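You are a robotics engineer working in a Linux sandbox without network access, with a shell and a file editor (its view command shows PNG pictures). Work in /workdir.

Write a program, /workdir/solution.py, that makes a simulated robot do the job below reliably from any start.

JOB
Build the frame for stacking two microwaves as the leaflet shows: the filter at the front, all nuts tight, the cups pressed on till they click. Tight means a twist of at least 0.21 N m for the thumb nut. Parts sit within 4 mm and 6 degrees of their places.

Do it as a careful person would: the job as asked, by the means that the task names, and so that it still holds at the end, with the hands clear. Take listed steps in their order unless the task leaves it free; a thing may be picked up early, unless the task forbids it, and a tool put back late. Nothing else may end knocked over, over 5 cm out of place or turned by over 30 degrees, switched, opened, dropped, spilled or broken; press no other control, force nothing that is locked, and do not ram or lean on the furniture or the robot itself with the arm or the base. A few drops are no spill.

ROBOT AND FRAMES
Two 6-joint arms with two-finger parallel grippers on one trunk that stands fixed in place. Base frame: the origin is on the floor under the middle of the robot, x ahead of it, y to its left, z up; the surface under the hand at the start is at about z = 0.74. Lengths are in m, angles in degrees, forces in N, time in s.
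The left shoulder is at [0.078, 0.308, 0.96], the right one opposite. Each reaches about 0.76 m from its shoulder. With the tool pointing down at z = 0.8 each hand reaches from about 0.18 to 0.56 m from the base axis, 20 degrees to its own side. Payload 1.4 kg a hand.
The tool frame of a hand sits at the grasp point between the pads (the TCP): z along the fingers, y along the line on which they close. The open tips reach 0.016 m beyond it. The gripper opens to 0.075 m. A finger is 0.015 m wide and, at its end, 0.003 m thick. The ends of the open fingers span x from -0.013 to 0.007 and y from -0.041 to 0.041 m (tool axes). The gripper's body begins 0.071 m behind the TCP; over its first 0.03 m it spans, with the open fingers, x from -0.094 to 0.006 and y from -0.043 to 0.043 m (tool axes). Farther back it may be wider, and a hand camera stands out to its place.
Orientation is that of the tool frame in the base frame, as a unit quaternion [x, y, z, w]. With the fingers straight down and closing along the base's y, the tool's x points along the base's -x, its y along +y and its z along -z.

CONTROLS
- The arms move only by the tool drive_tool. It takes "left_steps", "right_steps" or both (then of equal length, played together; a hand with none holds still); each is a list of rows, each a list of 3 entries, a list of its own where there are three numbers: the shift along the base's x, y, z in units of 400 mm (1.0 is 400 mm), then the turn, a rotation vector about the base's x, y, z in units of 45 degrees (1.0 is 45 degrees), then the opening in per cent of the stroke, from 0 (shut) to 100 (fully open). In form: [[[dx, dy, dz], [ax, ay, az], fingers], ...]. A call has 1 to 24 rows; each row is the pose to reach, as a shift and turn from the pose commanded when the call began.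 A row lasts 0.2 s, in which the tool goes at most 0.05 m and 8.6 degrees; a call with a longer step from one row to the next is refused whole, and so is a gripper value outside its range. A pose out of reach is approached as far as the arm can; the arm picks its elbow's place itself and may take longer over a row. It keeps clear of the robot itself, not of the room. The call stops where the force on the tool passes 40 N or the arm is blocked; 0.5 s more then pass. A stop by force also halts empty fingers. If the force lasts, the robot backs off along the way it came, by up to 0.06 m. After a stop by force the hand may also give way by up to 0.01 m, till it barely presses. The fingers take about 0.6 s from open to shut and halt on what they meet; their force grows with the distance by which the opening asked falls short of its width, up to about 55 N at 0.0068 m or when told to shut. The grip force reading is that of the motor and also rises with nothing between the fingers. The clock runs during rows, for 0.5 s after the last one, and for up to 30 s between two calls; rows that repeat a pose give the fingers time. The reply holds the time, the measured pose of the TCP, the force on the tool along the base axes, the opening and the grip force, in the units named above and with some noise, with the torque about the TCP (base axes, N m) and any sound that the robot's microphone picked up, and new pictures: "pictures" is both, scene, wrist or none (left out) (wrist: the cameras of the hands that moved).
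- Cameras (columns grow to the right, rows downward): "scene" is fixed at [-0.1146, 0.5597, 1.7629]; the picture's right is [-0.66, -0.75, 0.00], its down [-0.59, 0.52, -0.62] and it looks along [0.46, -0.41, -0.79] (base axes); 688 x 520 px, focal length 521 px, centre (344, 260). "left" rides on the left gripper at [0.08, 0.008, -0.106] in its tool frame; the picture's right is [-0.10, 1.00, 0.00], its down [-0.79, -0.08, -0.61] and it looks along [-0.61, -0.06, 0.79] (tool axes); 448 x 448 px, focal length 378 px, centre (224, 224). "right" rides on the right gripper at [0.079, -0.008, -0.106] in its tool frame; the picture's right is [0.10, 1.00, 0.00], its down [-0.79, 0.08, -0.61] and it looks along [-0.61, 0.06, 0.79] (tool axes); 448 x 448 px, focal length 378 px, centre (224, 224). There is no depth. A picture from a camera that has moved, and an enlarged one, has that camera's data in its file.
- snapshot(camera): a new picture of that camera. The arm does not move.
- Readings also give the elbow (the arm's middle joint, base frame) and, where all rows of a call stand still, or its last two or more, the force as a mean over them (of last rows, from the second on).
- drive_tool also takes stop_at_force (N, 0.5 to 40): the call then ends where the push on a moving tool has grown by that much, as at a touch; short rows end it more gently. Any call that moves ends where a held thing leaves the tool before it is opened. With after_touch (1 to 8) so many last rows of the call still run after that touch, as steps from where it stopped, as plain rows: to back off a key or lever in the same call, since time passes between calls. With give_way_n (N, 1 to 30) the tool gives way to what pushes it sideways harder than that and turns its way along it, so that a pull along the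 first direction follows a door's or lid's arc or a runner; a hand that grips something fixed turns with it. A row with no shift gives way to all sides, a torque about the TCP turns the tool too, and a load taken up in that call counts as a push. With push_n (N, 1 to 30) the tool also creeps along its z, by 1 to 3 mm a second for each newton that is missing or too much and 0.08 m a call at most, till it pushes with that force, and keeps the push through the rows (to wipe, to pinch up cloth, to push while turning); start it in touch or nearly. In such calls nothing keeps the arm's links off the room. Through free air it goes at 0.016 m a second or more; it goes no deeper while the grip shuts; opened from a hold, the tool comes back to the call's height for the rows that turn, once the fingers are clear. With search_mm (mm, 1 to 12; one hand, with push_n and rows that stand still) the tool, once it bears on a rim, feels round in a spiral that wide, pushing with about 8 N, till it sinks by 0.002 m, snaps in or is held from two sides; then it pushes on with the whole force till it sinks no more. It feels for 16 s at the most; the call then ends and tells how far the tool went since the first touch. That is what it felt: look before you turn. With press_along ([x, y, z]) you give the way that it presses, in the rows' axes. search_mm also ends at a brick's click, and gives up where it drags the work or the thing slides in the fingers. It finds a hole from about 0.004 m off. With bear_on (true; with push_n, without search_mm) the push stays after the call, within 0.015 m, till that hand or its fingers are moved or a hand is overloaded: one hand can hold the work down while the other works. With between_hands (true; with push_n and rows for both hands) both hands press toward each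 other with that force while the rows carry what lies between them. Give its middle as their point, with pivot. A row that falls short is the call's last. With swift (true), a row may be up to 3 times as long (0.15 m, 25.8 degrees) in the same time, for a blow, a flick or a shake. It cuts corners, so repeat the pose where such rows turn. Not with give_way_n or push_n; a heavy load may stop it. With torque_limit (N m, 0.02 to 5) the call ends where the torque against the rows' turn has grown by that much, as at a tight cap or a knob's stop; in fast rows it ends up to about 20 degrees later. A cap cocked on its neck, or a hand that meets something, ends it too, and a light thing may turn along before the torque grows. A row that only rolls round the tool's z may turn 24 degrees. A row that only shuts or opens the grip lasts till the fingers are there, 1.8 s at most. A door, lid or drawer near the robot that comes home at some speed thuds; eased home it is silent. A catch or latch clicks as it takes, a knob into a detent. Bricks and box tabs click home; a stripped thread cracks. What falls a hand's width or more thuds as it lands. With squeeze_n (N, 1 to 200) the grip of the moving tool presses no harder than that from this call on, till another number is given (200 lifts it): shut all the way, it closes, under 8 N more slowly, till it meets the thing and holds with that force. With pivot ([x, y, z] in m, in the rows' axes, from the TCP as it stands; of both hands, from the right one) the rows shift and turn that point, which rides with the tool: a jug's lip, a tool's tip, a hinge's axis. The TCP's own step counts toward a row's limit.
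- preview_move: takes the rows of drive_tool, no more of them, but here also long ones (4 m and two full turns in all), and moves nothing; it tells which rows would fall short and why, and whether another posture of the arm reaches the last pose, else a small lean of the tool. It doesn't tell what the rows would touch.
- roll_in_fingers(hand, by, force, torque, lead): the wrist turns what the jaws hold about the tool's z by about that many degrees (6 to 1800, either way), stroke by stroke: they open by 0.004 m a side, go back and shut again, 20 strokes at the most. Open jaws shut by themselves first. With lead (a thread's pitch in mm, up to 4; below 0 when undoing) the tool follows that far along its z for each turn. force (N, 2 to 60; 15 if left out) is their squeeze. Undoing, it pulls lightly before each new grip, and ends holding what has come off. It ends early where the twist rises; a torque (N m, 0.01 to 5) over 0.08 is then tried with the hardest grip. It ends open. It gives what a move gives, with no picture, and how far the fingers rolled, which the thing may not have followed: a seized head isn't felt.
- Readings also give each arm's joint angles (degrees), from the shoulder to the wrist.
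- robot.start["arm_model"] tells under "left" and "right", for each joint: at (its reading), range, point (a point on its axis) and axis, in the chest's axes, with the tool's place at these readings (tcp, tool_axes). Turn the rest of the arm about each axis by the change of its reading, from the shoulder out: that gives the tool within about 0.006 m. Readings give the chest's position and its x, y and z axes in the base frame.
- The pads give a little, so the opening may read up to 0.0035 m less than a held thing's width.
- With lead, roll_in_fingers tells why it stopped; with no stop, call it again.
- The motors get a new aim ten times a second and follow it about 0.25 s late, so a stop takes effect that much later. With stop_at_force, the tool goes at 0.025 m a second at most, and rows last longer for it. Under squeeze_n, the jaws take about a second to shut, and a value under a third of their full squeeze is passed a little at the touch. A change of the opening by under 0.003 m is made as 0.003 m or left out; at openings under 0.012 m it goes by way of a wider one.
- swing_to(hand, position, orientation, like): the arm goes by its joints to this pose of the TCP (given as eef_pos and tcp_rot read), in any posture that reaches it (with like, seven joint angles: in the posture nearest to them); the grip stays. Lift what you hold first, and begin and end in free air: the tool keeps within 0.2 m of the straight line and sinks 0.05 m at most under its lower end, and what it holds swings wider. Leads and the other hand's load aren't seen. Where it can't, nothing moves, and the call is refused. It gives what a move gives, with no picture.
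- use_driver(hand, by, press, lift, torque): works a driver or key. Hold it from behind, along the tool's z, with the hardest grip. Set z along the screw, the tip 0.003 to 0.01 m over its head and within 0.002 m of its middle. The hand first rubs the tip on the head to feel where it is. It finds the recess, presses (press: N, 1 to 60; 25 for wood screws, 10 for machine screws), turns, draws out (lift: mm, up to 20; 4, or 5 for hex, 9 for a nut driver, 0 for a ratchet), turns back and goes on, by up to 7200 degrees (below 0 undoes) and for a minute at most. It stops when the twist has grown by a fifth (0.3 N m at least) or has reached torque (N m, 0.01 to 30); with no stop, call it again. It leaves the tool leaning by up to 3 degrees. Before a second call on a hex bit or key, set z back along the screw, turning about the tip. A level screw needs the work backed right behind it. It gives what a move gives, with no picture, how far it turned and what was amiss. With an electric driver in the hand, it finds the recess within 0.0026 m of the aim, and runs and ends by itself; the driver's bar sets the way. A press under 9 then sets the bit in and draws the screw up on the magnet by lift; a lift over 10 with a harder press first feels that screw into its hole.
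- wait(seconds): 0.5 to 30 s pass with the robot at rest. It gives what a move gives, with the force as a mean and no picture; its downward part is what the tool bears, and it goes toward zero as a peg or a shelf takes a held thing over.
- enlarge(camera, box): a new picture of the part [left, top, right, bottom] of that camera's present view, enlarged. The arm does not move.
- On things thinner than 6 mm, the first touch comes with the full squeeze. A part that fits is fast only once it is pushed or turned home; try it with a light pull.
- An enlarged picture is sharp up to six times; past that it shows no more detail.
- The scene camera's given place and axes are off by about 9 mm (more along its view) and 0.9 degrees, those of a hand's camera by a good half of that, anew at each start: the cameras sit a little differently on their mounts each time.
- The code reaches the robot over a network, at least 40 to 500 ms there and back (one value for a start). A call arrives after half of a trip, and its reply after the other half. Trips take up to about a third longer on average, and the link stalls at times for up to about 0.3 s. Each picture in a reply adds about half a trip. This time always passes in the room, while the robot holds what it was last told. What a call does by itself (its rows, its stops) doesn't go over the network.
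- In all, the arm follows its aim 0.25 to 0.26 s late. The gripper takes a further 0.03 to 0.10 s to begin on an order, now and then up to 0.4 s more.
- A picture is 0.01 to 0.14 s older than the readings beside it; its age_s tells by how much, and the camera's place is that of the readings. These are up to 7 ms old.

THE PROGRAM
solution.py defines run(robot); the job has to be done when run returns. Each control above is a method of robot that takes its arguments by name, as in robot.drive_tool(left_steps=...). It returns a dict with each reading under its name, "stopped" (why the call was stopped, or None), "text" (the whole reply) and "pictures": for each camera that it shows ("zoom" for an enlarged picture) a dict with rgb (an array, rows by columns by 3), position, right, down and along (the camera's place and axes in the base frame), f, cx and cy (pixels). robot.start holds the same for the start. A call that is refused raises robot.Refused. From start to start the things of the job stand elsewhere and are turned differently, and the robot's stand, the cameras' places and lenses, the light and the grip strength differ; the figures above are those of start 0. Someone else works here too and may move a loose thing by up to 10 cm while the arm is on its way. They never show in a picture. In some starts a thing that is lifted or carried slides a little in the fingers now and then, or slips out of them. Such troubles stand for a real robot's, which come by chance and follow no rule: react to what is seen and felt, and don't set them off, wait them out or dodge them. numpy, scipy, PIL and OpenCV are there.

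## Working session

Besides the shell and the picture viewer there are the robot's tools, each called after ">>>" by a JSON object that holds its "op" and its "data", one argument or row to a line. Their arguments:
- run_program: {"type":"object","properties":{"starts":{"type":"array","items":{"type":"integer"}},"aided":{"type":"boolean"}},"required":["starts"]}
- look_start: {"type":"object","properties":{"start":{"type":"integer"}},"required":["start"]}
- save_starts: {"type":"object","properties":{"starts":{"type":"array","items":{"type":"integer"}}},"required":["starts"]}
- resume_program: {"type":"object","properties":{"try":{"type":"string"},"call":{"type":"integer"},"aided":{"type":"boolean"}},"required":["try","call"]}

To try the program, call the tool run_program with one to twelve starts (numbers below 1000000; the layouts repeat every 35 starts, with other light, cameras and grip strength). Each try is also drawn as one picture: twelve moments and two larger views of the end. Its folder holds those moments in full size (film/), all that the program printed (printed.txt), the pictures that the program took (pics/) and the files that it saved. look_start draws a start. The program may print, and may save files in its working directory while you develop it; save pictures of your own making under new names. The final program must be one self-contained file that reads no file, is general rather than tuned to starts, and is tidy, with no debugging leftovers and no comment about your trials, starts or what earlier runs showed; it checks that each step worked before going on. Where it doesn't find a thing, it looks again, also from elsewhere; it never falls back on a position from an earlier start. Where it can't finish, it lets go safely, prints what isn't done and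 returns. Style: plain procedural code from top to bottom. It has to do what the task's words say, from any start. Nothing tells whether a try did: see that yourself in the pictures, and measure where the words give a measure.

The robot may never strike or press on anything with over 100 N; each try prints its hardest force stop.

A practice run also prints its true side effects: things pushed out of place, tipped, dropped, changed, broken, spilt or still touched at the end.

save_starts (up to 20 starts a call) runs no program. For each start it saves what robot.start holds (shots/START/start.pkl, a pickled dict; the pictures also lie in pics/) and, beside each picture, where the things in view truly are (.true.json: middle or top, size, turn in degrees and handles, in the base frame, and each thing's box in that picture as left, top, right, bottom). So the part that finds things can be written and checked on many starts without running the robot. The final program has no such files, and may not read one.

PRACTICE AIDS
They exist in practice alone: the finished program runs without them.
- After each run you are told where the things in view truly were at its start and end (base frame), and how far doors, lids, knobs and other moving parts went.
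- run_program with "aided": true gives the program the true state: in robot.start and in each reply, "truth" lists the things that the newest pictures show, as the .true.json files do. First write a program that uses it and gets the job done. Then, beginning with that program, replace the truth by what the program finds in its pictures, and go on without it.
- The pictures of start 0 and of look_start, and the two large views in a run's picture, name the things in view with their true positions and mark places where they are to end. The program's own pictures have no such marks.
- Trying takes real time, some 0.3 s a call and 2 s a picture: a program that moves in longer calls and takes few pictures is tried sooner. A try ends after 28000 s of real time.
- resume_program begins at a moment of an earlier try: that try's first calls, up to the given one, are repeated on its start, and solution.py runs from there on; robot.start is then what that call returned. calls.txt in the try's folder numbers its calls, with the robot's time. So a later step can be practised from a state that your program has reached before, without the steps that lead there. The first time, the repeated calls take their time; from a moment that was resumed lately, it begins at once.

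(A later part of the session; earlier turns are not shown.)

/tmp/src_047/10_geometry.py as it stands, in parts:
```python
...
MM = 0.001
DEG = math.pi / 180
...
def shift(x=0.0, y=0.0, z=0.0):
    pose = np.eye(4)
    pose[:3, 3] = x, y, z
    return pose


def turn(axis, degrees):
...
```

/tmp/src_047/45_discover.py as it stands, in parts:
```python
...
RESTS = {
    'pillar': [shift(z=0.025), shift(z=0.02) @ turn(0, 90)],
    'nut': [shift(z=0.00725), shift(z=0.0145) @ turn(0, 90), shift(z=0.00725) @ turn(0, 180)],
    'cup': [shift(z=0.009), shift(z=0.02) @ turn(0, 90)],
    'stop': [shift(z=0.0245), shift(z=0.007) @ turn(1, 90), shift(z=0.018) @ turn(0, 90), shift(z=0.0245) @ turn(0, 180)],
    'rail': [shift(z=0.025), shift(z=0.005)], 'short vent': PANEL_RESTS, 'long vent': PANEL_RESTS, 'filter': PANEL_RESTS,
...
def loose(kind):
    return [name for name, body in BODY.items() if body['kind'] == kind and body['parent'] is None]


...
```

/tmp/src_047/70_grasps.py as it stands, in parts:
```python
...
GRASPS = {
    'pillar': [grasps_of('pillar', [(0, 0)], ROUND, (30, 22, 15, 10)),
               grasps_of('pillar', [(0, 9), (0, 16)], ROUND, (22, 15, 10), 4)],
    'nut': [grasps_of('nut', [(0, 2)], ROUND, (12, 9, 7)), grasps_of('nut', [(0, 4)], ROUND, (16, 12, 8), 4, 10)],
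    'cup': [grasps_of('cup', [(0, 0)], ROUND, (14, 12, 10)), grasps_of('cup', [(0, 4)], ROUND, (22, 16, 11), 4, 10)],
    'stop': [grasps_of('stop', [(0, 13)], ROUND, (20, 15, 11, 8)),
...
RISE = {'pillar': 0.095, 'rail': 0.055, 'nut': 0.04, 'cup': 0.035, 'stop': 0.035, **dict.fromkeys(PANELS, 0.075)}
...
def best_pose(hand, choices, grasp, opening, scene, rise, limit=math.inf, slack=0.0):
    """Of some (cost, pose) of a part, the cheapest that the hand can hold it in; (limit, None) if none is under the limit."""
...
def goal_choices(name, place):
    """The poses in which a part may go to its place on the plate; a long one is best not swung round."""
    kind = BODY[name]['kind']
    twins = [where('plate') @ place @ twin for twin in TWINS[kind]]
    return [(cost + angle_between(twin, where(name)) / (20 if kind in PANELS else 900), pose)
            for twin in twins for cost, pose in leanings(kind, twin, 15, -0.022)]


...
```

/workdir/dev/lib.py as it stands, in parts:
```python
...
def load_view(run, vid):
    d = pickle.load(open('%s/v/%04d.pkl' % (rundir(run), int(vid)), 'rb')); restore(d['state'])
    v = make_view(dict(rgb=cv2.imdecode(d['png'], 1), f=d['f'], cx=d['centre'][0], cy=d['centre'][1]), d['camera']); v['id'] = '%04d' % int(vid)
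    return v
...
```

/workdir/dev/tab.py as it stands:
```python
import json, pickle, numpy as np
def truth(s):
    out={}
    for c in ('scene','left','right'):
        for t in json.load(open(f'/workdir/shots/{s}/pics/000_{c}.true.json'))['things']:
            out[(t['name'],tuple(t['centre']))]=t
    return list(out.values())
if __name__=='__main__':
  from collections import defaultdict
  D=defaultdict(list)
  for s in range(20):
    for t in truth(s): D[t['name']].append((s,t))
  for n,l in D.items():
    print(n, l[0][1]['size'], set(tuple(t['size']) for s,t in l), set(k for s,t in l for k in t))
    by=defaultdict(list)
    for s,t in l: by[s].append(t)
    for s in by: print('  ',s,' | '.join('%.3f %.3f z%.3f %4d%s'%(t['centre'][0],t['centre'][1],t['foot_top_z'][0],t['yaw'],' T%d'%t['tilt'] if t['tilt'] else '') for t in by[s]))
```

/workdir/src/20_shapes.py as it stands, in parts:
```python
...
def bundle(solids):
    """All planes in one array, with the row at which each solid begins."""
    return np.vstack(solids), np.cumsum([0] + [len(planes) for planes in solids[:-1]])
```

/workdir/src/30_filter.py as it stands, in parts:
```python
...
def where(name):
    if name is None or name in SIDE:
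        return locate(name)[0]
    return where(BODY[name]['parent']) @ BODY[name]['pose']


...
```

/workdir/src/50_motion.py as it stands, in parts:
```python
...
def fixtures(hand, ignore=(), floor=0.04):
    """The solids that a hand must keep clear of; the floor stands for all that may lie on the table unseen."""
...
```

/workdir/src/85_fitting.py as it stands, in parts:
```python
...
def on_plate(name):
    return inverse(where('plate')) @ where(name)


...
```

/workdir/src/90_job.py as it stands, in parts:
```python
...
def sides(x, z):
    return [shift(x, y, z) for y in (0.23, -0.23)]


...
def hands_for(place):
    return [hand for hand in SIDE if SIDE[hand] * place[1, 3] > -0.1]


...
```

```bash
cd /workdir; cat src/45_discover.py; cat dev/t46.py
```

```text
# ---------------------------------------------------------------- finding the small parts by their colour

COLOUR = {'pillar': 'blue', 'nut': 'orange', 'cup': 'black', 'stop': 'red'}
# The ways in which each kind can rest on a level top, the usual one first.
PANEL_RESTS = [shift(z=0.032), shift(z=0.0015) @ turn(0, 90)]
RESTS = {
    'pillar': [shift(z=0.025), shift(z=0.02) @ turn(0, 90)],
    'nut': [shift(z=0.00725), shift(z=0.0145) @ turn(0, 90), shift(z=0.00725) @ turn(0, 180)],
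    'cup': [shift(z=0.009), shift(z=0.02) @ turn(0, 90)],
    'stop': [shift(z=0.0245), shift(z=0.007) @ turn(1, 90), shift(z=0.018) @ turn(0, 90), shift(z=0.0245) @ turn(0, 180)],
    'rail': [shift(z=0.025), shift(z=0.005)], 'short vent': PANEL_RESTS, 'long vent': PANEL_RESTS, 'filter': PANEL_RESTS,
}
COMPASS = ring(0, 0, 0, 1, 16)[:-1, :2]


def new_name(kind):
    return next('%s %d' % (kind, number) for number in range(1, 99) if '%s %d' % (kind, number) not in BODY)


def carried(poses, points):
    """The points as each of several poses places them."""
    return points @ poses[:, :3, :3].transpose(0, 2, 1) + poses[:, None, :3, 3]


def outlines(view, kind, poses):
    """For poses in the camera's frame: the pixel of the part's middle, and the steps from it to its outline."""
    pixels = project(view, carried(poses, SHAPE[kind]['corners']))
    rims = np.take_along_axis(pixels, np.argmax(pixels @ COMPASS.T, axis=1)[:, :, None], axis=1)
    middles = project(view, poses[:, None, :3, 3])
    return middles, np.concatenate([rims, (rims + np.roll(rims, 1, axis=1)) / 2], axis=1) - middles


def sample(image, pixels):
    return cv2.remap(image, np.float32(pixels - 0.5), None, cv2.INTER_LINEAR, borderMode=cv2.BORDER_REPLICATE)


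def colour_share(view, name, pose, rings=(0.45, 0.8)):
    """How much of a part at this pose in the room shows its colour, and how much of it is in sight."""
    kind, camera = BODY[name]['kind'], where(view['camera'])
    local = inverse(camera) @ pose
    middles, steps = outlines(view, kind, local[None])
    pixels = np.concatenate([middles + steps * share for share in rings], axis=1)
    points = np.c_[(pixels[0] - view['centre']) / view['f'], np.ones(pixels.shape[1])] * local[2, 3]
    seen = in_picture(view, points) & in_sight(view, moved(camera, points), name)
    return sample(colour_mask(view, COLOUR[kind]), pixels)[0][seen].sum() / max(seen.sum(), 1), seen.mean()


def rest_guesses(view, kind, pixels):
    """For each way of resting, the pose on the table whose outline best fits the colour round some pixels."""
    mask = cv2.GaussianBlur(colour_mask(view, COLOUR[kind]), (0, 0), 1.5)
    back, level, guesses = inverse(where(view['camera'])), TABLE + 0.004, []
    for rest in RESTS[kind]:
        places = on_level(view, pixels[RANDOM.integers(len(pixels), size=300)], level + rest[2, 3])
        tries = np.c_[places[:, :2], RANDOM.normal((level, 0, 0, 0), (0, 0.02, 0.02, 9), (300, 4))]
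        for scatter in (1, 0.6, 0.35, 0.2):
            poses = np.tile(np.eye(4), (len(tries), 1, 1))
            poses[:, :3, :3] = Rotation.from_euler('ZYX', tries[:, :2:-1]).as_matrix()
            poses[:, :3, 3] = tries[:, :3]
            middles, steps = outlines(view, kind, back @ poses @ rest)
            scores = sum(weight * sample(mask, middles + steps * share).mean(axis=1)
                         for share, weight in ((0.5, 0.3), (0.88, 0.7), (1.14, -0.6)))
            scores -= np.sum((tries[:, 3:5] / 0.9) ** 2, axis=1) + ((tries[:, 2] - level) / 0.05) ** 2
            order = np.argsort(-scores)
            tries = np.repeat(tries[order[:10]], 15, axis=0)
            tries[np.arange(150) % 15 > 0] += RANDOM.normal(0, (0.004, 0.004, 0.003, 0.1, 0.1, 0.3), (140, 6)) * scatter
        guesses.append((scores[order[0]] + 0.08 * (not guesses), poses[order[0]] @ rest))
    return sorted(guesses, key=lambda guess: -guess[0])


def enter_part(view, kind, pixels):
    """Fits a new part of this kind round some pixels, and enters it if it is borne out."""
    name, guesses, fits = new_name(kind), rest_guesses(view, kind, pixels), []
    for score, pose in guesses:
        if score > max(0.8 if kind == 'cup' else 0.55, guesses[0][0] - 0.2):
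            put_body(name, kind, None, pose, spread(5, 5, 5, 8, 8, 8))
            fit = match(view, name, [pose], spread(1.5, 1.5, 1.5, 5, 5, 5))
            if fit:
                fits.append((fit['support'] + score, pose, fit))
    if fits:
        _, pose, fit = max(fits, key=lambda entry: entry[0])
        put_body(name, kind, None, pose, spread(5, 5, 5, 8, 8, 8))
        pose = where(view['camera']) @ fit['pose']
        share, seen = colour_share(view, name, pose)
        beside = colour_share(view, name, pose, (1.2, 1.35))[0]
        found = fit['support'] > 0.6 and share > 0.8 and seen > 0.7 and beside < (0.25 if kind == 'cup' else 0.45)
        dbg_sight(view, name, dict(fit, note='new %s share %.2f seen %.2f beside %.2f' % (['%.2f' % g[0] for g in guesses], share, seen, beside)), found)  #dbg
        if found:
            fuse(name, view['camera'], fit['pose'], fit['information'], fit['pull'])
            return
    if name in BODY:
        forget(name)


def loose(kind):
    return [name for name, body in BODY.items() if body['kind'] == kind and body['parent'] is None]


def review(view, kinds=COLOUR):
    """Brings the loose small parts up to date: measures them, forgets those that are gone, enters new ones."""
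    eye = where(view['camera'])[:3, 3]
    for kind in kinds:
        for name in loose(kind):
            if colour_share(view, name, where(name))[1] > 0.6:
                sight(view, name, support=0.45)
                if colour_share(view, name, where(name))[0] < 0.7:
                    forget(name)
        pixels = np.argwhere(colour_mask(view, COLOUR[kind])[2::4, 2::4])[:, ::-1] * 4 + 2.5
        points = on_level(view, pixels, TABLE + 0.012)
        keep = (np.abs(points - (0.47, 0, TABLE)) < (0.37, 0.85, 1)).all(axis=1) & (np.linalg.norm(points - eye, axis=1) < 0.6)
        if kind == 'stop':
            keep &= (np.abs(moved(inverse(where('plate')), points)[:, :2] - (-0.09, 0)) > (0.036, 0.086)).any(axis=1)
        for _ in range(6):
            keep[keep] = in_sight(view, points[keep])
            if keep.sum() < 8 or not FILTER['free']:
                break
            gaps = np.linalg.norm(points[keep][::keep.sum() // 200 + 1, None] - points, axis=2)
            near = gaps[np.argmax((keep & (gaps < 0.015)).sum(axis=1) - 0.3 * (keep & (gaps < 0.05)).sum(axis=1))]
            if (keep & (near < 0.02)).sum() >= 6:
                enter_part(view, kind, pixels[keep & (near < 0.02)])
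            keep &= near > 0.025


# ---------------------------------------------------------------- finding the rails and panels by their edges

def evidence_in(view):
    """What a view tells for and against edges, by direction and pixel, with its straight lines and dark places."""
    grid = np.dstack(np.meshgrid(*map(np.arange, view['size']))) + np.float32(0.5)
    near = 1 / (1 + np.sum((edge_map(view) - grid) ** 2, axis=3, dtype=np.float32) / 6)
    coarse = grid[4::8, 4::8]
    clear = in_sight(view, on_level(view, coarse.reshape(-1, 2), TABLE + 0.04)).reshape(coarse.shape[:2])
    clear = cv2.erode(cv2.resize(np.float32(clear), view['size']), np.ones((7, 7)), borderValue=0)
    lines = cv2.HoughLinesP(view['contours'] * np.uint8(clear), 1, DEG / 2, 35, minLineLength=45, maxLineGap=4)
    return dict(edges=np.float16([(layer - cv2.blur(layer, (31, 31)) - 0.12) * clear for layer in near]),
                dark=(colour_mask(view, 'black') - 0.5) * clear, pose=where(view['camera']),
                lines=[[on_level(view, ends.reshape(2, 2) + 0.5, level) for level in (0, 1e-3)]
                       for ends in (lines if lines is not None else ())],
                **{key: view[key] for key in ('f', 'centre', 'size')})


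def long_scores(seen, kind, rest, poses):
    """How well one view's evidence bears out a long part at each of some places."""
    form = SHAPE[kind]
    heights = moved(rest, form['points'])[:, 2]
    odds = np.random.default_rng(0).random(len(heights)) * np.bincount(form['groups'])[form['groups']] ** 0.4
    pick = np.argsort(odds + 99 * (heights < heights.min() + MM / 2))[:200]
    local = inverse(seen['pose']) @ poses @ rest
    pixels = project(seen, carried(local, form['points'][pick]))
    steps = project(seen, carried(local, form['points'][pick] + form['tangents'][pick] * MM)) - pixels
    direction = np.round(np.arctan2(-steps[..., 0], steps[..., 1]) / math.pi * 12).astype(int) % 12
    column, row = np.moveaxis(np.clip(pixels, 0, seen['size'] - 1).astype(int), 2, 0)
    scores = seen['edges'][direction, row, column].mean(axis=1, dtype=float)
    if kind == 'filter':
        inside = project(seen, carried(local, block(np.linspace(-0.21, 0.21, 30), (0,), (-0.005, 0.018))))
        column, row = np.moveaxis(np.clip(inside, 0, seen['size'] - 1).astype(int), 2, 0)
        scores += 0.4 * seen['dark'][row, column].mean(axis=1)
    return scores


def long_guess(evidence, kind, rest, near, reach):
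    """The best place for a long part within a reach (along, across, degrees) of a place, with its score."""
    corners = moved(rest, SHAPE[kind]['corners'][:8])
    offsets = block(np.arange(-0.6, 0.6, 0.008) * SHAPE[kind]['size'], np.unique(corners[:, 1]), (corners[:, 2].max(),))
    places = [np.zeros((0, 4, 4))]
    for seen in evidence:
        poses = [np.zeros((0, 4, 4))]
        for low, high in seen['lines']:
            a, b = low + (high - low) * (TABLE + offsets[0, 2]) / 1e-3
            for flip in (0, 180):
                line = shift(*(a + b) / 2) @ turn(2, math.atan2(b[1] - a[1], b[0] - a[0]) / DEG + flip)
                if angle_between(line, near) < reach[2]:
                    centres = moved(line, -offsets)
                    centres = centres[(np.abs(moved(inverse(near), centres)[:, :2]) < reach[:2]).all(axis=1)]
                    poses.append(np.tile(line, (len(centres), 1, 1)))
                    poses[-1][:, :3, 3] = centres
        poses = np.concatenate(poses)
        places.append(poses[np.argsort(-long_scores(seen, kind, rest, poses))[:150]])
    places = np.concatenate(places)
    for scatter in (1, 0.7, 0.4, 0.3) if len(places) else ():
        scores = sum(long_scores(seen, kind, rest, places) for seen in evidence)
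        best = places[np.argsort(-scores)[:20]]
        places = np.array([pose @ twist(RANDOM.normal(0, (0.003, 0.002, 0.001, 0, 0, 0.012)) * scatter * (i > 0))
                           for pose in best for i in range(15)])
    return (scores.max(), best[0] @ rest) if len(places) else (0.0, None)


import sys
exec(open('/workdir/dev/lib.py').read())
def overhang(view, name, pose):
    shifts, xs = np.arange(-100, 101) * 2 * MM, np.arange(-207, 208) * 2 * MM
    near, votes = math.copysign(1.5 * MM, inverse(pose)[1, 3]), 0
    lines = [block(xs, (y,), (z,)) for y, z in ((-near, 0.024), (near, -0.024), (near, 0.017), (near, -0.012))]
    seen = [in_picture(view, moved(pose, line)) & in_sight(view, moved(where(view['camera']) @ pose, line), name) for line in lines]
    tones = np.array([sample(view['tones'], project(view, moved(pose, line))[None])[0, :, 0] for line in lines[2:]]).min(axis=0)
    within = seen[2] & (np.abs(xs) < 0.215)
    if within.sum() < 10: return 0, 0
    dark = tones < 1.5 * np.percentile(tones[within], 40) + 15
    for line, shown in zip(lines[:2], seen):
        gaps, strength = nearest_edges(view, *edge_geometry(view, pose, line, np.eye(3)[0])[:2], 3)
        votes = votes + 0.5 * shown * (strength > 2) * (np.abs(gaps) < 1.5)
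    scores = np.convolve(np.where(dark, votes ** 2, -1.0 * seen[2] * seen[3]), np.ones(215), 'valid') - 120 * np.abs(shifts)
    return shifts[np.argmax(scores)], scores.max() - scores[100]
kind = sys.argv[2]
for run in sorted(_g.glob('/workdir/runs/' + sys.argv[1] + '*')):
    run = os.path.basename(run); out = []; n = 0
    for i in view_ids(run):
        fits = [f for f in many('%s/v/%04d.fit' % (rundir(run), i)) if f['kind'] == kind]
        if not fits or fits[-1]['support'] < 0.4: continue
        f = fits[-1]; v = load_view(run, i); d = pickle.load(open('%s/v/%04d.pkl' % (rundir(run), i), 'rb')); tr = d.get('truth') or []
        if f['name'] not in BODY or BODY[f['name']]['parent'] in ('plate', v['camera'].split()[0]): continue
        tr = tr['things'] if isinstance(tr, dict) else tr
        P = where(v['camera']) @ f['pose']
        T = sorted([t for t in tr if t['name'] == TRUE_NAME[kind]], key=lambda t: np.linalg.norm(t['centre'] - P[:3, 3]))
        err = moved(inverse(P), T[0]['centre'])[0] if T else np.nan
        s, gain = overhang(v, f['name'], f['pose']); n += 1
        if gain > 2.5 or abs(err) > 0.016: out.append('%d%s e%.0f s%.0f g%.1f' % (i, 'L' if BODY[f['name']]['parent'] is None else '', err / MM, s / MM, gain))
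    if n: print(run, n, '; '.join(out[:9]))
```

```bash
cd /workdir; cat src/20_shapes.py src/60_survey.py
```

```text
# ---------------------------------------------------------------- shapes, in millimetres

def block(x, y, z):
    return np.array([(a, b, c) for a in x for b in y for c in z], float)


def ring(x, y, z, radius, count=48):
    angles = np.linspace(0, 2 * math.pi, count + 1)
    return np.c_[x + radius * np.cos(angles), y + radius * np.sin(angles), np.full(count + 1, z)]


def drum(x, y, z, radius):
    return np.vstack([ring(x, y, end, radius, 12)[:-1] for end in z])


def outline(corners):
    return [np.array([a, b], float) for a, b in zip(corners, list(corners[1:]) + [corners[0]])]


def rectangle(x, y, z):
    return outline([(x[0], y[0], z), (x[1], y[0], z), (x[1], y[1], z), (x[0], y[1], z)])


def uprights(corners, z):
    return [np.array([(x, y, z[0]), (x, y, z[1])], float) for x, y in corners]


def block_edges(x, y, z):
    return rectangle(x, y, z[0]) + rectangle(x, y, z[1]) + uprights([(a, b) for a in x for b in y], z)


def hull_planes(points):
    """Rows (normal, offset) that are negative inside the points' hull, in metres."""
    return np.unique(np.round(ConvexHull(np.asarray(points) * MM).equations, 6), axis=0)


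def filling(corners, step):
    """Balls (x, y, z, radius) that roughly fill the box round some corners, in metres."""
    low, high = corners.min(axis=0), corners.max(axis=0)
    radius = min((high - low).min() / 2, step / 2)
    axes = [np.linspace(a + radius, b - radius, int(math.ceil((b - a - 2 * radius) / step)) + 1)
            for a, b in zip(low, high)]
    return np.array([(*centre, radius) for centre in block(*axes)]) * MM


def shape(solids, edges=(), rounds=(), mass=0.0):
    """Convex solids for hiding and touching, sampled edges, and upright cylinders for their outlines."""
    points, tangents, groups = [np.zeros((0, 3))], [np.zeros((0, 3))], []
    for group, line in enumerate(edges):
        for a, b in zip(line[:-1], line[1:]):
            length = np.linalg.norm(b - a)
            count = int(math.ceil(length / (0.7 if length < 60 else 1.5)))
            points.append(a + (b - a) * (np.arange(count)[:, None] + 0.5) / count)
            tangents.append(np.tile((b - a) / length, (count, 1)))
            groups += [group] * count
    corners = np.vstack(solids)
    return dict(points=np.vstack(points) * MM, tangents=np.vstack(tangents), groups=np.array(groups, int),
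                rounds=np.array(rounds, float) * MM, solids=[hull_planes(solid) for solid in solids],
                corners=corners * MM, size=np.ptp(corners, axis=0).max() * MM, mass=mass,
                balls=np.vstack([filling(solid, 12) for solid in solids]))


STUDS = [(x, y) for x in (-130, 130) for y in (-230, 230)]


def plate_shape():
    solids = [block((-160, 160), (-260, 260), (0, 3))]
    edges = rectangle((-159.7, 159.7), (-259.7, 259.7), 2.7) + rectangle((-110, -70), (-70, 70), 3.4)
    for x, y in STUDS:
        boss = (x - 9.5, x + 9.5), (y - 9.5, y + 9.5), (3, 11)
        solids += [block(*boss), drum(x, y, (3, 83), 4)]
        edges += [ring(x, y, 82.8, 3.45, 16)]
    return shape(solids, edges, [(x, y, 14, 81, 3.9) for x, y in STUDS])


def pillar_shape():
    edges = []
    for quarter in range(4):
        face = []
        for z in (-25, 25):
            face += [np.array(pair, float) for pair in (
                [(20, -20, z), (20, -3.3, z)], [(20, 3.3, z), (20, 20, z)], [(10.55, -10.55, z), (10.55, 10.55, z)])]
        face += uprights([(20, 20)], (-25, 25)) + uprights([(20, -2.25), (20, 2.25)], (-21, 21))
        edges += [moved(turn(2, 90 * quarter), line) for line in face]
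    return shape([block((-20, 20), (-20, 20), (-25, 25))], edges, mass=0.05)


def panel_shape(length, mass, slots=()):
    sides = (-length / 2, length / 2), (-1.5, 1.5), (-24, 24)
    edges = block_edges(*sides)
    for x in slots:
        for y in sides[1]:
            edges += outline([(x - 4, y, -14.75), (x + 4, y, -14.75), (x + 4, y, 14.75), (x - 4, y, 14.75)])
    return shape([block(*sides)], edges, mass=mass)


def rail_shape():
    sides = (-205, 232.5), (-22.5, 22.5), (-5, 5)
    edges = block_edges(*sides) + rectangle((213.25, 220.25), (-10.75, 10.75), 5)
    edges += [ring(x, 0, 5, 4.95, 24) for x in (-130, 130)] + [ring(x, 0, 12, 4.0, 24) for x in (-180, 180)]
    return shape([block(*sides)] + [drum(x, 0, (5, 12), 4.5) for x in (-180, 180)], edges, mass=0.45)


def nut_shape():
    edges = [ring(0, 0, 7.25, 14), ring(0, 0, 7.25, 4.35), ring(0, 0, -2.75, 14.2), ring(0, 0, -7.25, 8),
             ring(0, 0, -7.25, 4.35)]
    return shape([drum(0, 0, (-2.75, 7.25), 14.3), drum(0, 0, (-7.25, -2.75), 8)], edges,
                 [(0, 0, -2.5, 7, 14.4)], mass=0.02)


def cup_shape():
    edges = [ring(0, 0, -9, 20), ring(0, 0, 9, 20), ring(0, 0, 9, 17.45)]
    return shape([drum(0, 0, (-9, 9), 20)], edges, [(0, 0, -9, 9, 20)], mass=0.02)


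def stop_shape():
    body, tongue = ((-7, 7), (-18, 18), (-15.5, 24.5)), ((-2.75, 2.75), (-9.5, 9.5), (-24.5, -15.5))
    rounded = (-6.6, 6.6), (-17.6, 17.6), (-15.1, 24.1)
    return shape([block(*rounded), block(*tongue)], block_edges(*rounded) + block_edges(*tongue), mass=0.02)


PANELS = ('short vent', 'long vent', 'filter')
SHAPE = {
    'plate': plate_shape(), 'pillar': pillar_shape(), 'rail': rail_shape(), 'filter': panel_shape(430, 0.07),
    'short vent': panel_shape(230, 0.15, range(-80, 81, 20)), 'long vent': panel_shape(430, 0.28, range(-180, 181, 20)),
    'nut': nut_shape(), 'cup': cup_shape(), 'stop': stop_shape(),
}

# A finger's cross-sections in the tool frame: z, x from, x to, thickness.
FINGER = np.array([(16, -7, 5, 3), (0, -20, 5, 6), (-22, -40, 4, 11), (-38, -60, 3, 19), (-57, -97, 2, 27)], float)
FINGER_SOLIDS = {s: [hull_planes(np.vstack([block((a, b), (0, s * thick), (z,)) for z, a, b, thick in FINGER[i:i + 2]]))
                     for i in range(len(FINGER) - 1)] for s in (1, -1)}
TOOL_BLOCKS = [block((-97, 2), (-46, 46), (-85, -57)), block((-75, -13), (-31, 31), (-200, -85)),
               block((-142, -75), (-31, 31), (-215, -140)), block((70, 101), (-20, 20), (-135, -106)),
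               block((-15, 75), (-16, 16), (-160, -128))]
LINK_BLOCKS = {1: block((-40, 40), (-45, 45), (-35, 300)), 2: block((-35, 280), (-42, 42), (-30, 98)),
               3: block((-35, 35), (-35, 35), (-100, 30))}
ROBOT_BLOCKS = [block((-400, 162), (-425, 425), (794, 858)), block((-60, 60), (-80, 80), (858, 1400))] + [
    block((10, 115), (y - 50, y + 50), (858, 1000)) for y in (-300, 300)]


def finger_balls():
    balls = []
    for z in (14.5, 10, 5, 0, -6, -13, -21, -30, -40, -50):
        a, b, thick = (np.interp(-z, -FINGER[:, 0], FINGER[:, i]) for i in (1, 2, 3))
        for x in np.linspace(a + thick / 2, b - thick / 2, int((b - a) / max(thick, 5)) + 1):
            balls.append((x, thick / 2, z, thick / 2))
    return np.array(balls) * MM


FINGER_BALLS = finger_balls()
TOOL_BALLS = np.vstack([filling(corners, 26) for corners in TOOL_BLOCKS]) + (0, 0, 0, 0.004)
LINK_BALLS = {link: filling(corners, 80) for link, corners in LINK_BLOCKS.items()}
TOOL_SOLIDS = [hull_planes(corners) for corners in TOOL_BLOCKS]
LINK_SOLIDS = {link: hull_planes(corners) for link, corners in LINK_BLOCKS.items()}
ROBOT_SOLIDS = [hull_planes(corners) for corners in ROBOT_BLOCKS]
TABLE_SOLID = hull_planes(block((100, 1200), (-1000, 1000), (600, 740)))
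LEAFLET_SOLID = hull_planes(np.vstack([block((290, 500), (-330, 330), (0,)), block((400, 500), (-330, 330), (320,))]))


def placed(planes, pose, grow=0.0):
    planes = planes @ inverse(pose)
    planes[:, 3] -= grow
    return planes


def arm_solids(hand, grow=0.0):
    frames = true_frames(hand, true_joints(hand))
    solids = [placed(planes, frames[link], grow) for link, planes in LINK_SOLIDS.items()]
    solids += [placed(planes, frames[6], grow) for planes in TOOL_SOLIDS]
    for s, pieces in FINGER_SOLIDS.items():
        solids += [placed(planes, frames[6] @ shift(y=s * ARM[hand]['opening'] / 2), grow) for planes in pieces]
    return solids


def body_solids(name, grow=0.0):
    pose = where(name)
    return [placed(planes, pose, grow) for planes in SHAPE[BODY[name]['kind']]['solids']]


def things():
    return [name for name, body in BODY.items() if body['kind']]


def bundle(solids):
    """All planes in one array, with the row at which each solid begins."""
    return np.vstack(solids), np.cumsum([0] + [len(planes) for planes in solids[:-1]])


# ---------------------------------------------------------------- finding the plate and calibrating

# Point of the plate, distance, yaw, tilt and sideways tilt of the left hand's views of it.
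PLATE_VIEWS = [((-0.09, 0.03), 0.36, -50, -10, 0), ((-0.1, 0.17), 0.27, -10, -20, 0), ((-0.1, 0.15), 0.3, -100, -15, 0),
               ((0.1, 0.18), 0.3, -50, 0, 0), ((0.12, 0.2), 0.28, 15, 15, 0), ((0.1, 0.2), 0.3, -10, 0, 25),
               ((-0.09, 0.17), 0.27, 45, -10, 0), ((0.0, 0.15), 0.33, -20, 0, -25), ((-0.1, -0.12), 0.33, -75, 20, 0)]


def label_in(view):
    """The plate's pose in the room as its red label gives it, or None."""
    mask = cv2.morphologyEx(np.uint8(colour_mask(view, 'red')), cv2.MORPH_CLOSE, np.ones((9, 9), np.uint8))
    for contour in cv2.findContours(mask, cv2.RETR_EXTERNAL, cv2.CHAIN_APPROX_NONE)[0]:
        points = on_level(view, contour[:, 0] + 0.5, TABLE + 3 * MM)
        (x, y), (narrow, wide), angle = cv2.minAreaRect(np.float32(points[:, :2]))
        if narrow > wide:
            narrow, wide, angle = wide, narrow, angle + 90
        pose = shift(x, y, TABLE) @ turn(2, (angle + 90) % 180 - 90) @ shift(0.09)
        near = np.linalg.norm((pose - where('plate'))[:2, 3]) < 0.06 + 3 * math.sqrt(doubt('plate', None)[0, 0])
        if 0.03 < narrow < 0.055 and 0.115 < wide < 0.17 and near and cv2.contourArea(contour) > 3000:
            return pose
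    return None


def calibrate(robot):
    """Finds the plate, and the errors of both arms and cameras from views of it."""
    prior = (FILTER['cov'].copy(), {name: body['pose'] for name, body in BODY.items()},
             {hand: arm['terms'].copy() for hand, arm in ARM.items()})
    sightings = []

    def note(hand, fit):
        sightings.append((hand, {key: ARM[hand][key] for key in POSTURE}, fit))
        adjust(prior, sightings)

    for hand, s in SIDE.items():
        park(robot, OTHER[hand])
        for x, y in ((0.34, 0), (0.3, 0.12), (0.3, -0.12), (0.42, 0.1), (0.42, -0.1)):
            target = moved(where('plate'), (-0.09, 0, 0)) if sightings else (x, y, TABLE)
            view = look(robot, hand, target, 0.36, -50 * s, -10)
            pose = view and label_in(view)
            if pose is not None:
                label = adjoint(shift(-0.09))
                note(hand, dict(pose=inverse(where(view['camera'])) @ pose, pull=np.zeros(6),
                                information=np.linalg.inv(label @ spread(4, 4, 15, 30, 30, 2.5) @ label.T)))
                break
        if not sightings:
            raise Setback('the plate is not to be seen')
        seen = 0
        for number, ((x, y), distance, yaw, tilt, side) in enumerate(PLATE_VIEWS * 2):
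            if number:
                view = look(robot, hand, moved(where('plate'), (x, s * y, 0.01)), distance, s * yaw, tilt, s * side)
            fit = view and match(view, 'plate')
            dbg_sight(view, 'plate', fit, fit and fit['support'] > 0.78)  #dbg
            if fit and fit['support'] > 0.78:
                note(hand, fit)
                seen += 1
            if seen >= 7 and number >= len(PLATE_VIEWS) - 1:
                break
        if seen < 4:
            raise Setback('the %s hand cannot make out the plate' % hand)


# ---------------------------------------------------------------- looking over the table

# Point beside the plate, yaw and tilt of the left hand's views of its side of the table.
TABLE_VIEWS = [((-0.2, 0.38), 25, -20), ((-0.2, 0.62), 40, -20), ((0.02, 0.62), 30, -20), ((0.0, 0.4), 80, 0),
               ((0.22, 0.52), 15, -10), ((0.22, 0.28), 0, -10), ((0.22, 0.1), -15, 0), ((-0.22, 0.1), -100, -10)]
# Where to begin the search for a long part: its place beside the plate, and the reach of the search.
LONG_PARTS = {'rail': (shift(0, 0.32), (0.22, 0.08, 25)), 'short vent': (shift(0, 0.075), (0.08, 0.02, 6)),
              'long vent': (shift(0.23) @ turn(2, 90), (0.2, 0.08, 25)),
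              'filter': (shift(-0.22) @ turn(2, 90), (0.2, 0.08, 25))}


def views_of_table(robot, hand, scatter=0.0):
    """Pictures of one side of the table, one after the other, from places that scatter by so much."""
    s = SIDE[hand]
    park(robot, OTHER[hand])
    for (x, y), yaw, tilt in TABLE_VIEWS:
        dx, dy, more_yaw = RANDOM.normal(0, (1, 1, 400)) * scatter
        view = look(robot, hand, moved(where('plate'), (x + dx, s * y + dy, 0)), 0.42, s * yaw + more_yaw, tilt)
        if view:
            review(view)
            yield view


def enter_long(evidence, kind, near, reach, rests):
    """Enters the long part of this kind that the evidence shows near a place; gives its name or None."""
    near = shift(near[0, 3], near[1, 3], TABLE) @ turn(2, math.atan2(near[1, 0], near[0, 0]) / DEG)
    score, pose = max((long_guess(evidence, kind, rest, near, reach) for rest in rests), key=lambda guess: guess[0])
    dbg_log('long', kind, score, None if pose is None else pose[:3, 3])  #dbg
    if score < 0.08:
        return None
    name = new_name(kind)
    put_body(name, kind, None, pose, spread(6, 3, 3, 2, 0.7, 1))
    return name


def survey(robot):
    """Finds the parts that lie round the plate."""
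    evidence = [evidence_in(view) for hand in ('right', 'left') for view in views_of_table(robot, hand)]
    for s in (1, -1):
        place, reach = LONG_PARTS['rail']
        rail = enter_long(evidence, 'rail', where('plate') @ shift(y=s * place[1, 3]), reach, RESTS['rail'][:1])
        if rail:
            place, reach = LONG_PARTS['short vent']
            enter_long(evidence, 'short vent', where(rail) @ shift(y=s * place[1, 3]), reach, PANEL_RESTS[:1])
    for kind in ('long vent', 'filter'):
        place, reach = LONG_PARTS[kind]
        enter_long(evidence, kind, where('plate') @ place, reach, PANEL_RESTS[:1])


def look_from_shoulder(robot, hand, point, distance, name=None, more_yaw=0.0):
    """A picture of a point from the side on which the hand's shoulder lies."""
    x, y = point[0] - 0.06, point[1] - 0.3 * SIDE[hand]
    tilt = float(np.clip((math.hypot(x, y) - 0.5) * 100, -20, 20))
    return look(robot, hand, point, distance, math.atan2(y, x) / DEG + more_yaw, tilt, name=name)


def search_long(robot, kind, near, reach):
    """Looks for a long part round a place from several sides; gives its name or None."""
    evidence = []
    for hand in SIDE:
        if SIDE[hand] * near[1, 3] > -0.2:
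            park(robot, OTHER[hand])
            for along, more_yaw in ((-0.3, -30), (0.3, 30), (0, 0)):
                point = moved(near, (along * SHAPE[kind]['size'], 0, 0))
                view = look_from_shoulder(robot, hand, (*point[:2], TABLE), 0.42, more_yaw=more_yaw)
                if view:
                    evidence.append(evidence_in(view))
    return enter_long(evidence, kind, near, reach, RESTS[kind])
```

```bash
cd /workdir; cat dev/lib.py | head -80; cat dev/t50.py | head -40; cat dev/harness.py | head -120
```

```text
import glob as _g
exec(''.join(open(p).read() for p in sorted(_g.glob('/workdir/src/*.py'))) + open('/workdir/dev/harness.py').read())
def log(*a): print(*a)
def many(path):
    out = []
    if os.path.exists(path):
        with open(path, 'rb') as f:
            while True:
                try: out.append(pickle.load(f))
                except EOFError: break
    return out
def rundir(r): return (_g.glob('/workdir/runs/%s' % r) or sorted(_g.glob('/workdir/runs/%s*' % r)))[0]
def load_view(run, vid):
    d = pickle.load(open('%s/v/%04d.pkl' % (rundir(run), int(vid)), 'rb')); restore(d['state'])
    v = make_view(dict(rgb=cv2.imdecode(d['png'], 1), f=d['f'], cx=d['centre'][0], cy=d['centre'][1]), d['camera']); v['id'] = '%04d' % int(vid)
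    return v
def view_ids(run): return sorted(int(os.path.basename(p)[:4]) for p in _g.glob(rundir(run) + '/v/*.pkl'))
def dots(img, U, col, sc, r=0.6):
    for u in U: cv2.circle(img, tuple(np.round((u * sc - 0.5) * 16).astype(int).tolist()), int(16 * r), col, -1, cv2.LINE_AA, 4)
def overlay(view, fits, sc=1.0):
    img = cv2.resize(np.ascontiguousarray(view['rgb']), None, fx=sc, fy=sc, interpolation=cv2.INTER_CUBIC if sc > 1 else cv2.INTER_AREA)
    for f in fits:
        U = project(view, moved(f['pose'], f['dbg'][2])); g = f['dbg'][1]
        dots(img, U[g], (0, 255, 0) if f.get('found', True) else (255, 255, 0), sc); dots(img, U[~g], (255, 0, 255), sc)
    cv2.putText(img, view.get('id', ''), (2, 12), 0, 0.45, (255, 255, 0), 1)
    return img
def sheet(imgs, cols, out='/workdir/m.png'):
    h = max(i.shape[0] for i in imgs); w = max(i.shape[1] for i in imgs); cols = min(cols, len(imgs))
    W = np.zeros((h * ((len(imgs) + cols - 1) // cols), w * cols, 3), np.uint8)
    for k, i in enumerate(imgs): W[h * (k // cols):h * (k // cols) + i.shape[0], w * (k % cols):w * (k % cols) + i.shape[1]] = i
    cv2.imwrite(out, W[..., ::-1])
def dbg_sight(view, name, fit, found):
    if fit:
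        view.setdefault('fits', []).append(dict(fit, found=found, name=name))
        if VERBOSE[0]: print('  see', view.get('id'), name, found, 'sup %.2f n %d sur %.1f' % (fit['support'], fit['count'], fit['surprise']), fmt(untwist(inverse(inverse(where(view['camera'])) @ where(name)) @ fit['pose'])), fit.get('note', ''))
def dbg_view(view): pass
def plot(series, w=440, h=300, title=''):
    img = np.full((h, w, 3), 255, np.uint8); X = np.concatenate([s[0] for s in series]); Y = np.concatenate([s[1] for s in series])
    x0, x1, y0, y1 = X.min(), X.max() + 1e-9, Y.min(), Y.max() + 1e-9
    f = lambda x, y: (int(45 + (x - x0) / (x1 - x0) * (w - 55)), int(h - 20 - (y - y0) / (y1 - y0) * (h - 40)))
    for y in np.linspace(y0, y1, 5): cv2.line(img, f(x0, y), f(x1, y), (225, 225, 225)); cv2.putText(img, '%.2f' % y, (0, f(x0, y)[1] + 4), 0, 0.38, (0, 0, 0))
    for x in np.linspace(x0, x1, 5): cv2.line(img, f(x, y0), f(x, y1), (225, 225, 225)); cv2.putText(img, '%.2f' % x, (f(x, y0)[0] - 22, h - 4), 0, 0.38, (0, 0, 0))
    for s, c in zip(series, [(220, 0, 0), (0, 0, 220), (0, 150, 0), (200, 120, 0), (150, 0, 150), (0, 150, 150)] * 9):
        P = [f(x, y) for x, y in zip(s[0], s[1])]
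        for p in P: cv2.circle(img, p, 2, c, -1)
        if len(s) > 2:
            for a, b in zip(P[:-1], P[1:]): cv2.line(img, a, b, c, 1, cv2.LINE_AA)
    cv2.putText(img, title, (50, 12), 0, 0.45, (0, 0, 0)); return img

VERBOSE = [True]
def replay_view(run, i):
    """Loads a view but keeps the present filter, taking over only the arms' postures."""
    keep = state(); v = load_view(run, i); post = {h: {k: ARM[h][k] for k in POSTURE + ('opening', 'read')} for h in ARM}; restore(keep)
    for h, arm in ARM.items():
        k = np.exp(-np.linalg.norm(post[h]['q'] - arm['q']) / 40); w = slice(arm['columns'].stop - 6, arm['columns'].stop)
        FILTER['cov'][w] *= k; FILTER['cov'][:, w] *= k; FILTER['cov'][w, w] += np.diag(WANDER ** 2 * (1 - k ** 2)); arm['terms'][-6:] *= k; arm.update(post[h])
    return v
sys_path = __import__('sys').path; sys_path.insert(0, '/workdir/dev')
from tab import truth as start_truth
TRUE_NAME = {'pillar': 'corner pillar', 'nut': 'thumb nut', 'cup': 'foot cup', 'stop': 'rear stop', 'rail': 'top rail', 'short vent': 'short vent panel', 'long vent': 'long vent panel', 'filter': 'air filter', 'plate': 'stacking plate'}
import sys
exec(open('/workdir/dev/lib.py').read())
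n = 0
for run in sorted(_g.glob('/workdir/runs/0[234]*')):
    run = os.path.basename(run); last = None; out = []; ids = view_ids(run)
    for i in ids[::3]:
        d = pickle.load(open('%s/v/%04d.pkl' % (rundir(run), i), 'rb')); tr = d.get('truth') or []
        tr = tr['things'] if isinstance(tr, dict) else tr
        T = [t for t in tr if t['name'] == 'stacking plate']
        if not T: continue
        now = np.r_[np.array(T[0]['centre'][:2]) / MM, T[0]['yaw']]
        if last is None: first = last = now
        if np.abs(now - last).max() > 1.4: out.append('%d %s' % (i, (now - first).round().astype(int).tolist())); last = now
    n += last is not None
    if out: print(run, ids[0], ids[-1], ' | '.join(out[:8]))
print(n)
# ---- development harness
import os, pickle, time, json, copy, traceback
np.set_printoptions(precision=4, suppress=True, linewidth=220)
DBG = dict(n=0, t=0.0, view=None, views=0, calls=[], t0=time.time(), truth={})
def log(*a):
    with open('log.txt', 'a') as f: print('[%d %.0fs]' % (DBG['n'], DBG['t']), *a, file=f)
def fmt(six): return '(%s | %s)' % (' '.join('%.2f' % v for v in six[:3] / MM), ' '.join('%.2f' % v for v in six[3:] / DEG))
def state():
    n = max(b['columns'].stop for b in BODY.values())
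    return copy.deepcopy(dict(BODY=BODY, ARM=ARM, cov=FILTER['cov'][:n, :n][np.triu_indices(n)], used=n, free=FILTER['free'], JOB=globals().get('JOB')))
def restore(s):
    s = copy.deepcopy(s); n = s['used']
    for t, k in ((BODY, 'BODY'), (ARM, 'ARM')): t.clear(); t.update(s[k])
    C = np.zeros((SIZE, SIZE)); C[np.triu_indices(n)] = s['cov']; C = C + C.T - np.diag(np.diag(C))
    for a in ARM.values(): a.setdefault('berth', 0.02)
    FILTER.clear(); FILTER.update(cov=C, free=s['free'])
    if s.get('JOB') is not None and 'JOB' in globals(): JOB.clear(); JOB.update(s['JOB'])
def dbg_call(control, arguments, reply):
    DBG['n'] += 1; DBG['t'] = reply.get('t', DBG['t'])
    tr = reply.get('truth')
    if tr: DBG['truth'] = tr
    if 'left_eef_pos' in reply:
        rec = dict(n=DBG['n'], t=DBG['t'], control=control, args=arguments, text=reply['text'] if reply['stopped'] or control != 'wait' else '',
                   arms={h: dict(q=a['q'], read=a['read'], command=a['command'], force=a['force'], torque=reply[h + '_wrist_torque'], opening=a['opening'], squeeze=a['squeeze'], held=a['held']) for h, a in ARM.items()})
        with open('calls.pkl', 'ab') as f: pickle.dump(rec, f)
    odd = [l for l in reply['text'].split('\n') if not re_reading(l)]
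    if reply.get('stopped') or (odd and control not in ('snapshot', 'enlarge', 'preview_move')): log('  REPLY', control, reply.get('stopped'), odd)
def re_reading(l): return not l.strip() or l.split(':')[0].strip() in ('t', 'chest position', 'chest axes', 'truth') or l.startswith(('left_', 'right_')) or 'joints allow a turn' in l or l.startswith('stops so far')
def dbg_view(view):
    if 'id' not in view:
        view['id'] = '%04d' % DBG['n']; os.makedirs('v', exist_ok=True)
        pickle.dump(dict(state=state(), truth=DBG['truth'], camera=view['camera'], f=view['f'], centre=view['centre'], png=cv2.imencode('.png', view['rgb'])[1]), open('v/%s.pkl' % view['id'], 'wb'))
def dbg_sight(view, name, fit, found):
    dbg_view(view)
    if not fit: return
    d = untwist(inverse(inverse(where(view['camera'])) @ where(name)) @ fit['pose'])
    log('  see', view['id'], view['camera'][:5], name, 'OK ' if found else 'BAD', 'sup %.2f n %d sur %.1f' % (fit['support'], fit['count'], fit['surprise']), fmt(d), fit.get('note', ''))
    with open('v/%s.fit' % view['id'], 'ab') as f: pickle.dump(dict(name=name, kind=BODY[name]['kind'], found=found, **fit), f)
def checkpoint(robot, tag):
    call(robot, 'wait', seconds=0.5); os.makedirs('ck', exist_ok=True)
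    pickle.dump(dict(state=state(), n=DBG['n'], t=DBG['t']), open('ck/%04d_t%d_%s.pkl' % (DBG['n'], round(DBG['t'] * 10), tag.replace(' ', '_')), 'wb')); log('CHECKPOINT', tag, 'real %.0f' % (time.time() - DBG['t0']))
def resumed(robot):
    if robot.start.get('t', 0) < 0.2: return False
    DBG['resumed'] = True
    import glob
    for f in sorted(glob.glob('/workdir/runs/*/ck/*.pkl'), reverse=True):
        if '_t%d_' % round(robot.start['t'] * 10) not in f and ('_t' in os.path.basename(f)[4:6] or not f.startswith('/workdir/runs/038')): continue
        c = pickle.load(open(f, 'rb'))
        if abs(c['t'] - robot.start['t']) > 0.3 or any(np.abs(a['read'][:3, 3] - robot.start[h + '_eef_pos']).max() > 0.003 for h, a in c['state']['ARM'].items()): continue
        restore(c['state']); DBG['n'] = c['n']; DBG['t'] = c['t']; take_readings(robot.start)
        log('RESUMED', f, c['t'], robot.start['t']); return True
    raise RuntimeError('no checkpoint')
def truths(name, src=None):
    tr = DBG['truth'] if src is None else src
    tr = tr['things'] if isinstance(tr, dict) else tr
    return [t for t in tr if t['name'] == name]
def dbg_log(*a): log(*a)
def dbg_hover(hand, goal, off): log('   hover', (off / MM).round(1).tolist(), '%.2f' % angle_between(where(hand), goal))
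def dbg_parts():
    log('PARTS', [len(loose(k)) for k in COLOUR], '; '.join('%s %s T%.0f' % (n, (where(n)[:3, 3] / MM).round().astype(int).tolist(), math.degrees(math.acos(min(1, where(n)[2, 2])))) for n in sorted(things())))
DBG['setbacks'] = 0; DBG['max_setbacks'] = 99
def dbg_setback():
    DBG['setbacks'] += 1
    if DBG['setbacks'] > DBG['max_setbacks']: raise RuntimeError('too many setbacks')
JOB = {}
DBG['max_setbacks'] = 10
_start_filter = start_filter
def start_filter(start):
    if start.get('t', 0) < 0.2: _start_filter(start)
_get_bearings = get_bearings
def get_bearings(robot):
    if not DBG.get('resumed'): _get_bearings(robot); dbg_parts()
```

```bash
cd /workdir; cat > dev/t51.py <<'EOF'
import sys, time
exec(open('/workdir/dev/lib.py').read())
v = load_view(sys.argv[1], sys.argv[2])
name = loose('stop')[0]
print(loose('stop'), (on_plate(name)[:3] * (1, 1, 1, 1000)).round(2), where('plate')[:3, 3])
for place in sides(0.21675, 0.0785):
    hand = hands_for(place)[0]
    scene = bundle(fixtures(hand, [name], 0.0))
    t0 = time.time()
    serving = [(tier, g) for tier in (0, 1) for g in GRASPS['stop'][tier] if best_pose(hand, goal_choices(name, place), g[3], g[1] + 0.008, scene, RISE['stop'])[1] is not None]
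    print(hand, len(serving), sum(map(len, GRASPS['stop'])), time.time() - t0, 'steep', sorted(set(round(math.acos(-g[3][2, 2]) / DEG) for _, g in serving)))
    side = np.sign(place[1, 3])
    for number, rest in enumerate(RESTS['stop'][:3]):
      for x, y in ((0.03, 0.08), (0.0, -0.08), (-0.02, 0.13), (0, 0), (0.05, 0.13), (-0.05, 0.08), (-0.05, 0.38), (0.05, 0.38), (-0.1, 0.35)):
        out = []
        for yaw in range(0, 360, 30):
            pose = where('plate') @ shift(x, side * y, 3 * MM) @ turn(2, yaw) @ rest
            n = [best_pose(hand, [(0, pose)], g[3], g[2], scene, 0.05)[1] is not None for t, g in serving if (pose @ g[3])[2, 2] < -0.2]
            out.append(sum(n))
        print(number, x, y, out)
EOF
time python3 dev/t51.py 050_start45 1049
```

```text
Traceback (most recent call last):
  File "/workdir/dev/t51.py", line 4, in <module>
    name = loose('stop')[0]
           ~~~~~~~~~~~~~^^^
IndexError: list index out of range

real	0m1.894s
user	0m1.840s
sys	0m0.133s
```

```bash
cd /workdir; ls runs/050_start45/v | grep pkl | tail -22 | tr '\n' ' '; grep -n "grasp\|SETBACK\|CHECK" runs/050_start45/log.txt | tail -32 | cut -c1-210
```

```text
1080.pkl 1082.pkl 1090.pkl 1092.pkl 1098.pkl 1100.pkl 1106.pkl 1108.pkl 1114.pkl 1116.pkl 1123.pkl 1125.pkl 1131.pkl 1133.pkl 1135.pkl 1141.pkl 1143.pkl 1149.pkl 1151.pkl 1157.pkl 1159.pkl 1165.pkl 1517:[1047 2367s] grasp stop 1 2 inf None
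1518:[1047 2367s] grasp stop 1 216 6.5 ('right', 'steep 8', 35, 'lean 0', array([-13.,   0.,  16.]), array([27., 61., 64., 48., 89., -5.]))
1527:[1049 2375s] grasp stop 1 2 inf None
1528:[1049 2375s] grasp stop 1 216 6.6 ('right', 'steep 8', 35, 'lean 0', array([-13.,   0.,  16.]), array([28., 60., 65., 48., 90., -4.]))
1550:[1063 2401s] grasp stop 1 2 inf None
1551:[1063 2401s] grasp stop 1 216 6.6 ('right', 'steep 8', 35, 'lean 0', array([-13.,   0.,  16.]), array([27., 60., 65., 48., 89., -5.]))
1557:[1065 2408s] grasp stop 1 2 inf None
1558:[1065 2408s] grasp stop 1 216 6.5 ('right', 'steep 8', 35, 'lean 0', array([-13.,   0.,  16.]), array([27., 60., 65., 48., 89., -5.]))
1581:[1080 2436s] grasp stop 1 2 inf None
1582:[1080 2436s] grasp stop 1 216 6.5 ('right', 'steep 8', 35, 'lean 0', array([-13.,   0.,  16.]), array([27., 60., 65., 49., 88., -6.]))
1590:[1082 2444s] grasp stop 1 2 inf None
1591:[1082 2444s] grasp stop 1 216 6.6 ('right', 'steep 8', 35, 'lean 0', array([-13.,   0.,  16.]), array([27., 60., 65., 48., 89., -5.]))
1612:[1098 2475s] SETBACK a stop cannot be taken so that it fits
1613:[1098 2475s] grasp stop 1 2 inf None
1614:[1098 2475s] grasp stop 1 216 6.6 ('right', 'steep 8', 35, 'lean 0', array([-13.,   0.,  16.]), array([28., 60., 66., 48., 89., -5.]))
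1623:[1100 2482s] grasp stop 1 2 inf None
1624:[1100 2482s] grasp stop 1 216 6.6 ('right', 'steep 8', 35, 'lean 0', array([-13.,   0.,  16.]), array([28., 60., 66., 47., 89., -5.]))
1644:[1114 2507s] grasp stop 1 2 inf None
1645:[1114 2507s] grasp stop 1 216 6.5 ('right', 'steep 8', 35, 'lean 0', array([-13.,   0.,  16.]), array([27., 60., 65., 48., 90., -5.]))
1653:[1116 2514s] grasp stop 1 2 inf None
1654:[1116 2514s] grasp stop 1 216 6.6 ('right', 'steep 8', 35, 'lean 0', array([-13.,   0.,  16.]), array([28., 60., 66., 47., 90., -5.]))
1674:[1131 2543s] grasp stop 1 2 inf None
1675:[1131 2543s] grasp stop 1 216 6.8 ('right', 'steep 8', 35, 'lean 0', array([-13.,   0.,  16.]), array([27., 60., 66., 47., 90., -5.]))
1684:[1133 2550s] grasp stop 1 2 inf None
1685:[1133 2550s] grasp stop 1 216 0.5 ('right', 'steep 18', 35, 'lean 0', array([ 2.,  0., 20.]), array([29., 47., 84., 32., 93., -2.]))
1693:[1135 2561s] grasp stop 1 2 inf None
1694:[1135 2561s] grasp stop 1 216 6.6 ('right', 'steep 8', 35, 'lean 0', array([-13.,   0.,  16.]), array([27., 60., 65., 48., 88., -6.]))
1714:[1149 2588s] grasp stop 1 2 inf None
1715:[1149 2588s] grasp stop 1 216 6.4 ('right', 'steep 5', 35, 'lean 0', array([-13.,   0.,  16.]), array([27., 64., 58., 54., 90., -5.]))
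1724:[1151 2596s] grasp stop 1 2 inf None
1725:[1151 2596s] grasp stop 1 216 7.1 ('right', 'steep 8', 35, 'lean 0', array([-13.,   0.,  16.]), array([27., 60., 65., 48., 89., -6.]))
1745:[1165 2622s] SETBACK a stop cannot be taken so that it fits
```

```bash
cd /workdir; time python3 dev/t51.py 050_start45 1090 || python3 dev/t51.py 050_start45 1092;  ls runs/050_start45/v | grep pkl | tail -32 | head -12| tr '\n' ' '
```

```text
1039.pkl 1041.pkl 1047.pkl 1049.pkl 1055.pkl 1057.pkl 1063.pkl 1065.pkl 1072.pkl 1074.pkl 1080.pkl 1082.pkl Traceback (most recent call last):
  File "/workdir/dev/t51.py", line 4, in <module>
    name = loose('stop')[0]
           ~~~~~~~~~~~~~^^^
IndexError: list index out of range

real	0m1.726s
user	0m1.811s
sys	0m0.084s
Traceback (most recent call last):
  File "/workdir/dev/t51.py", line 4, in <module>
    name = loose('stop')[0]
           ~~~~~~~~~~~~~^^^
IndexError: list index out of range
```

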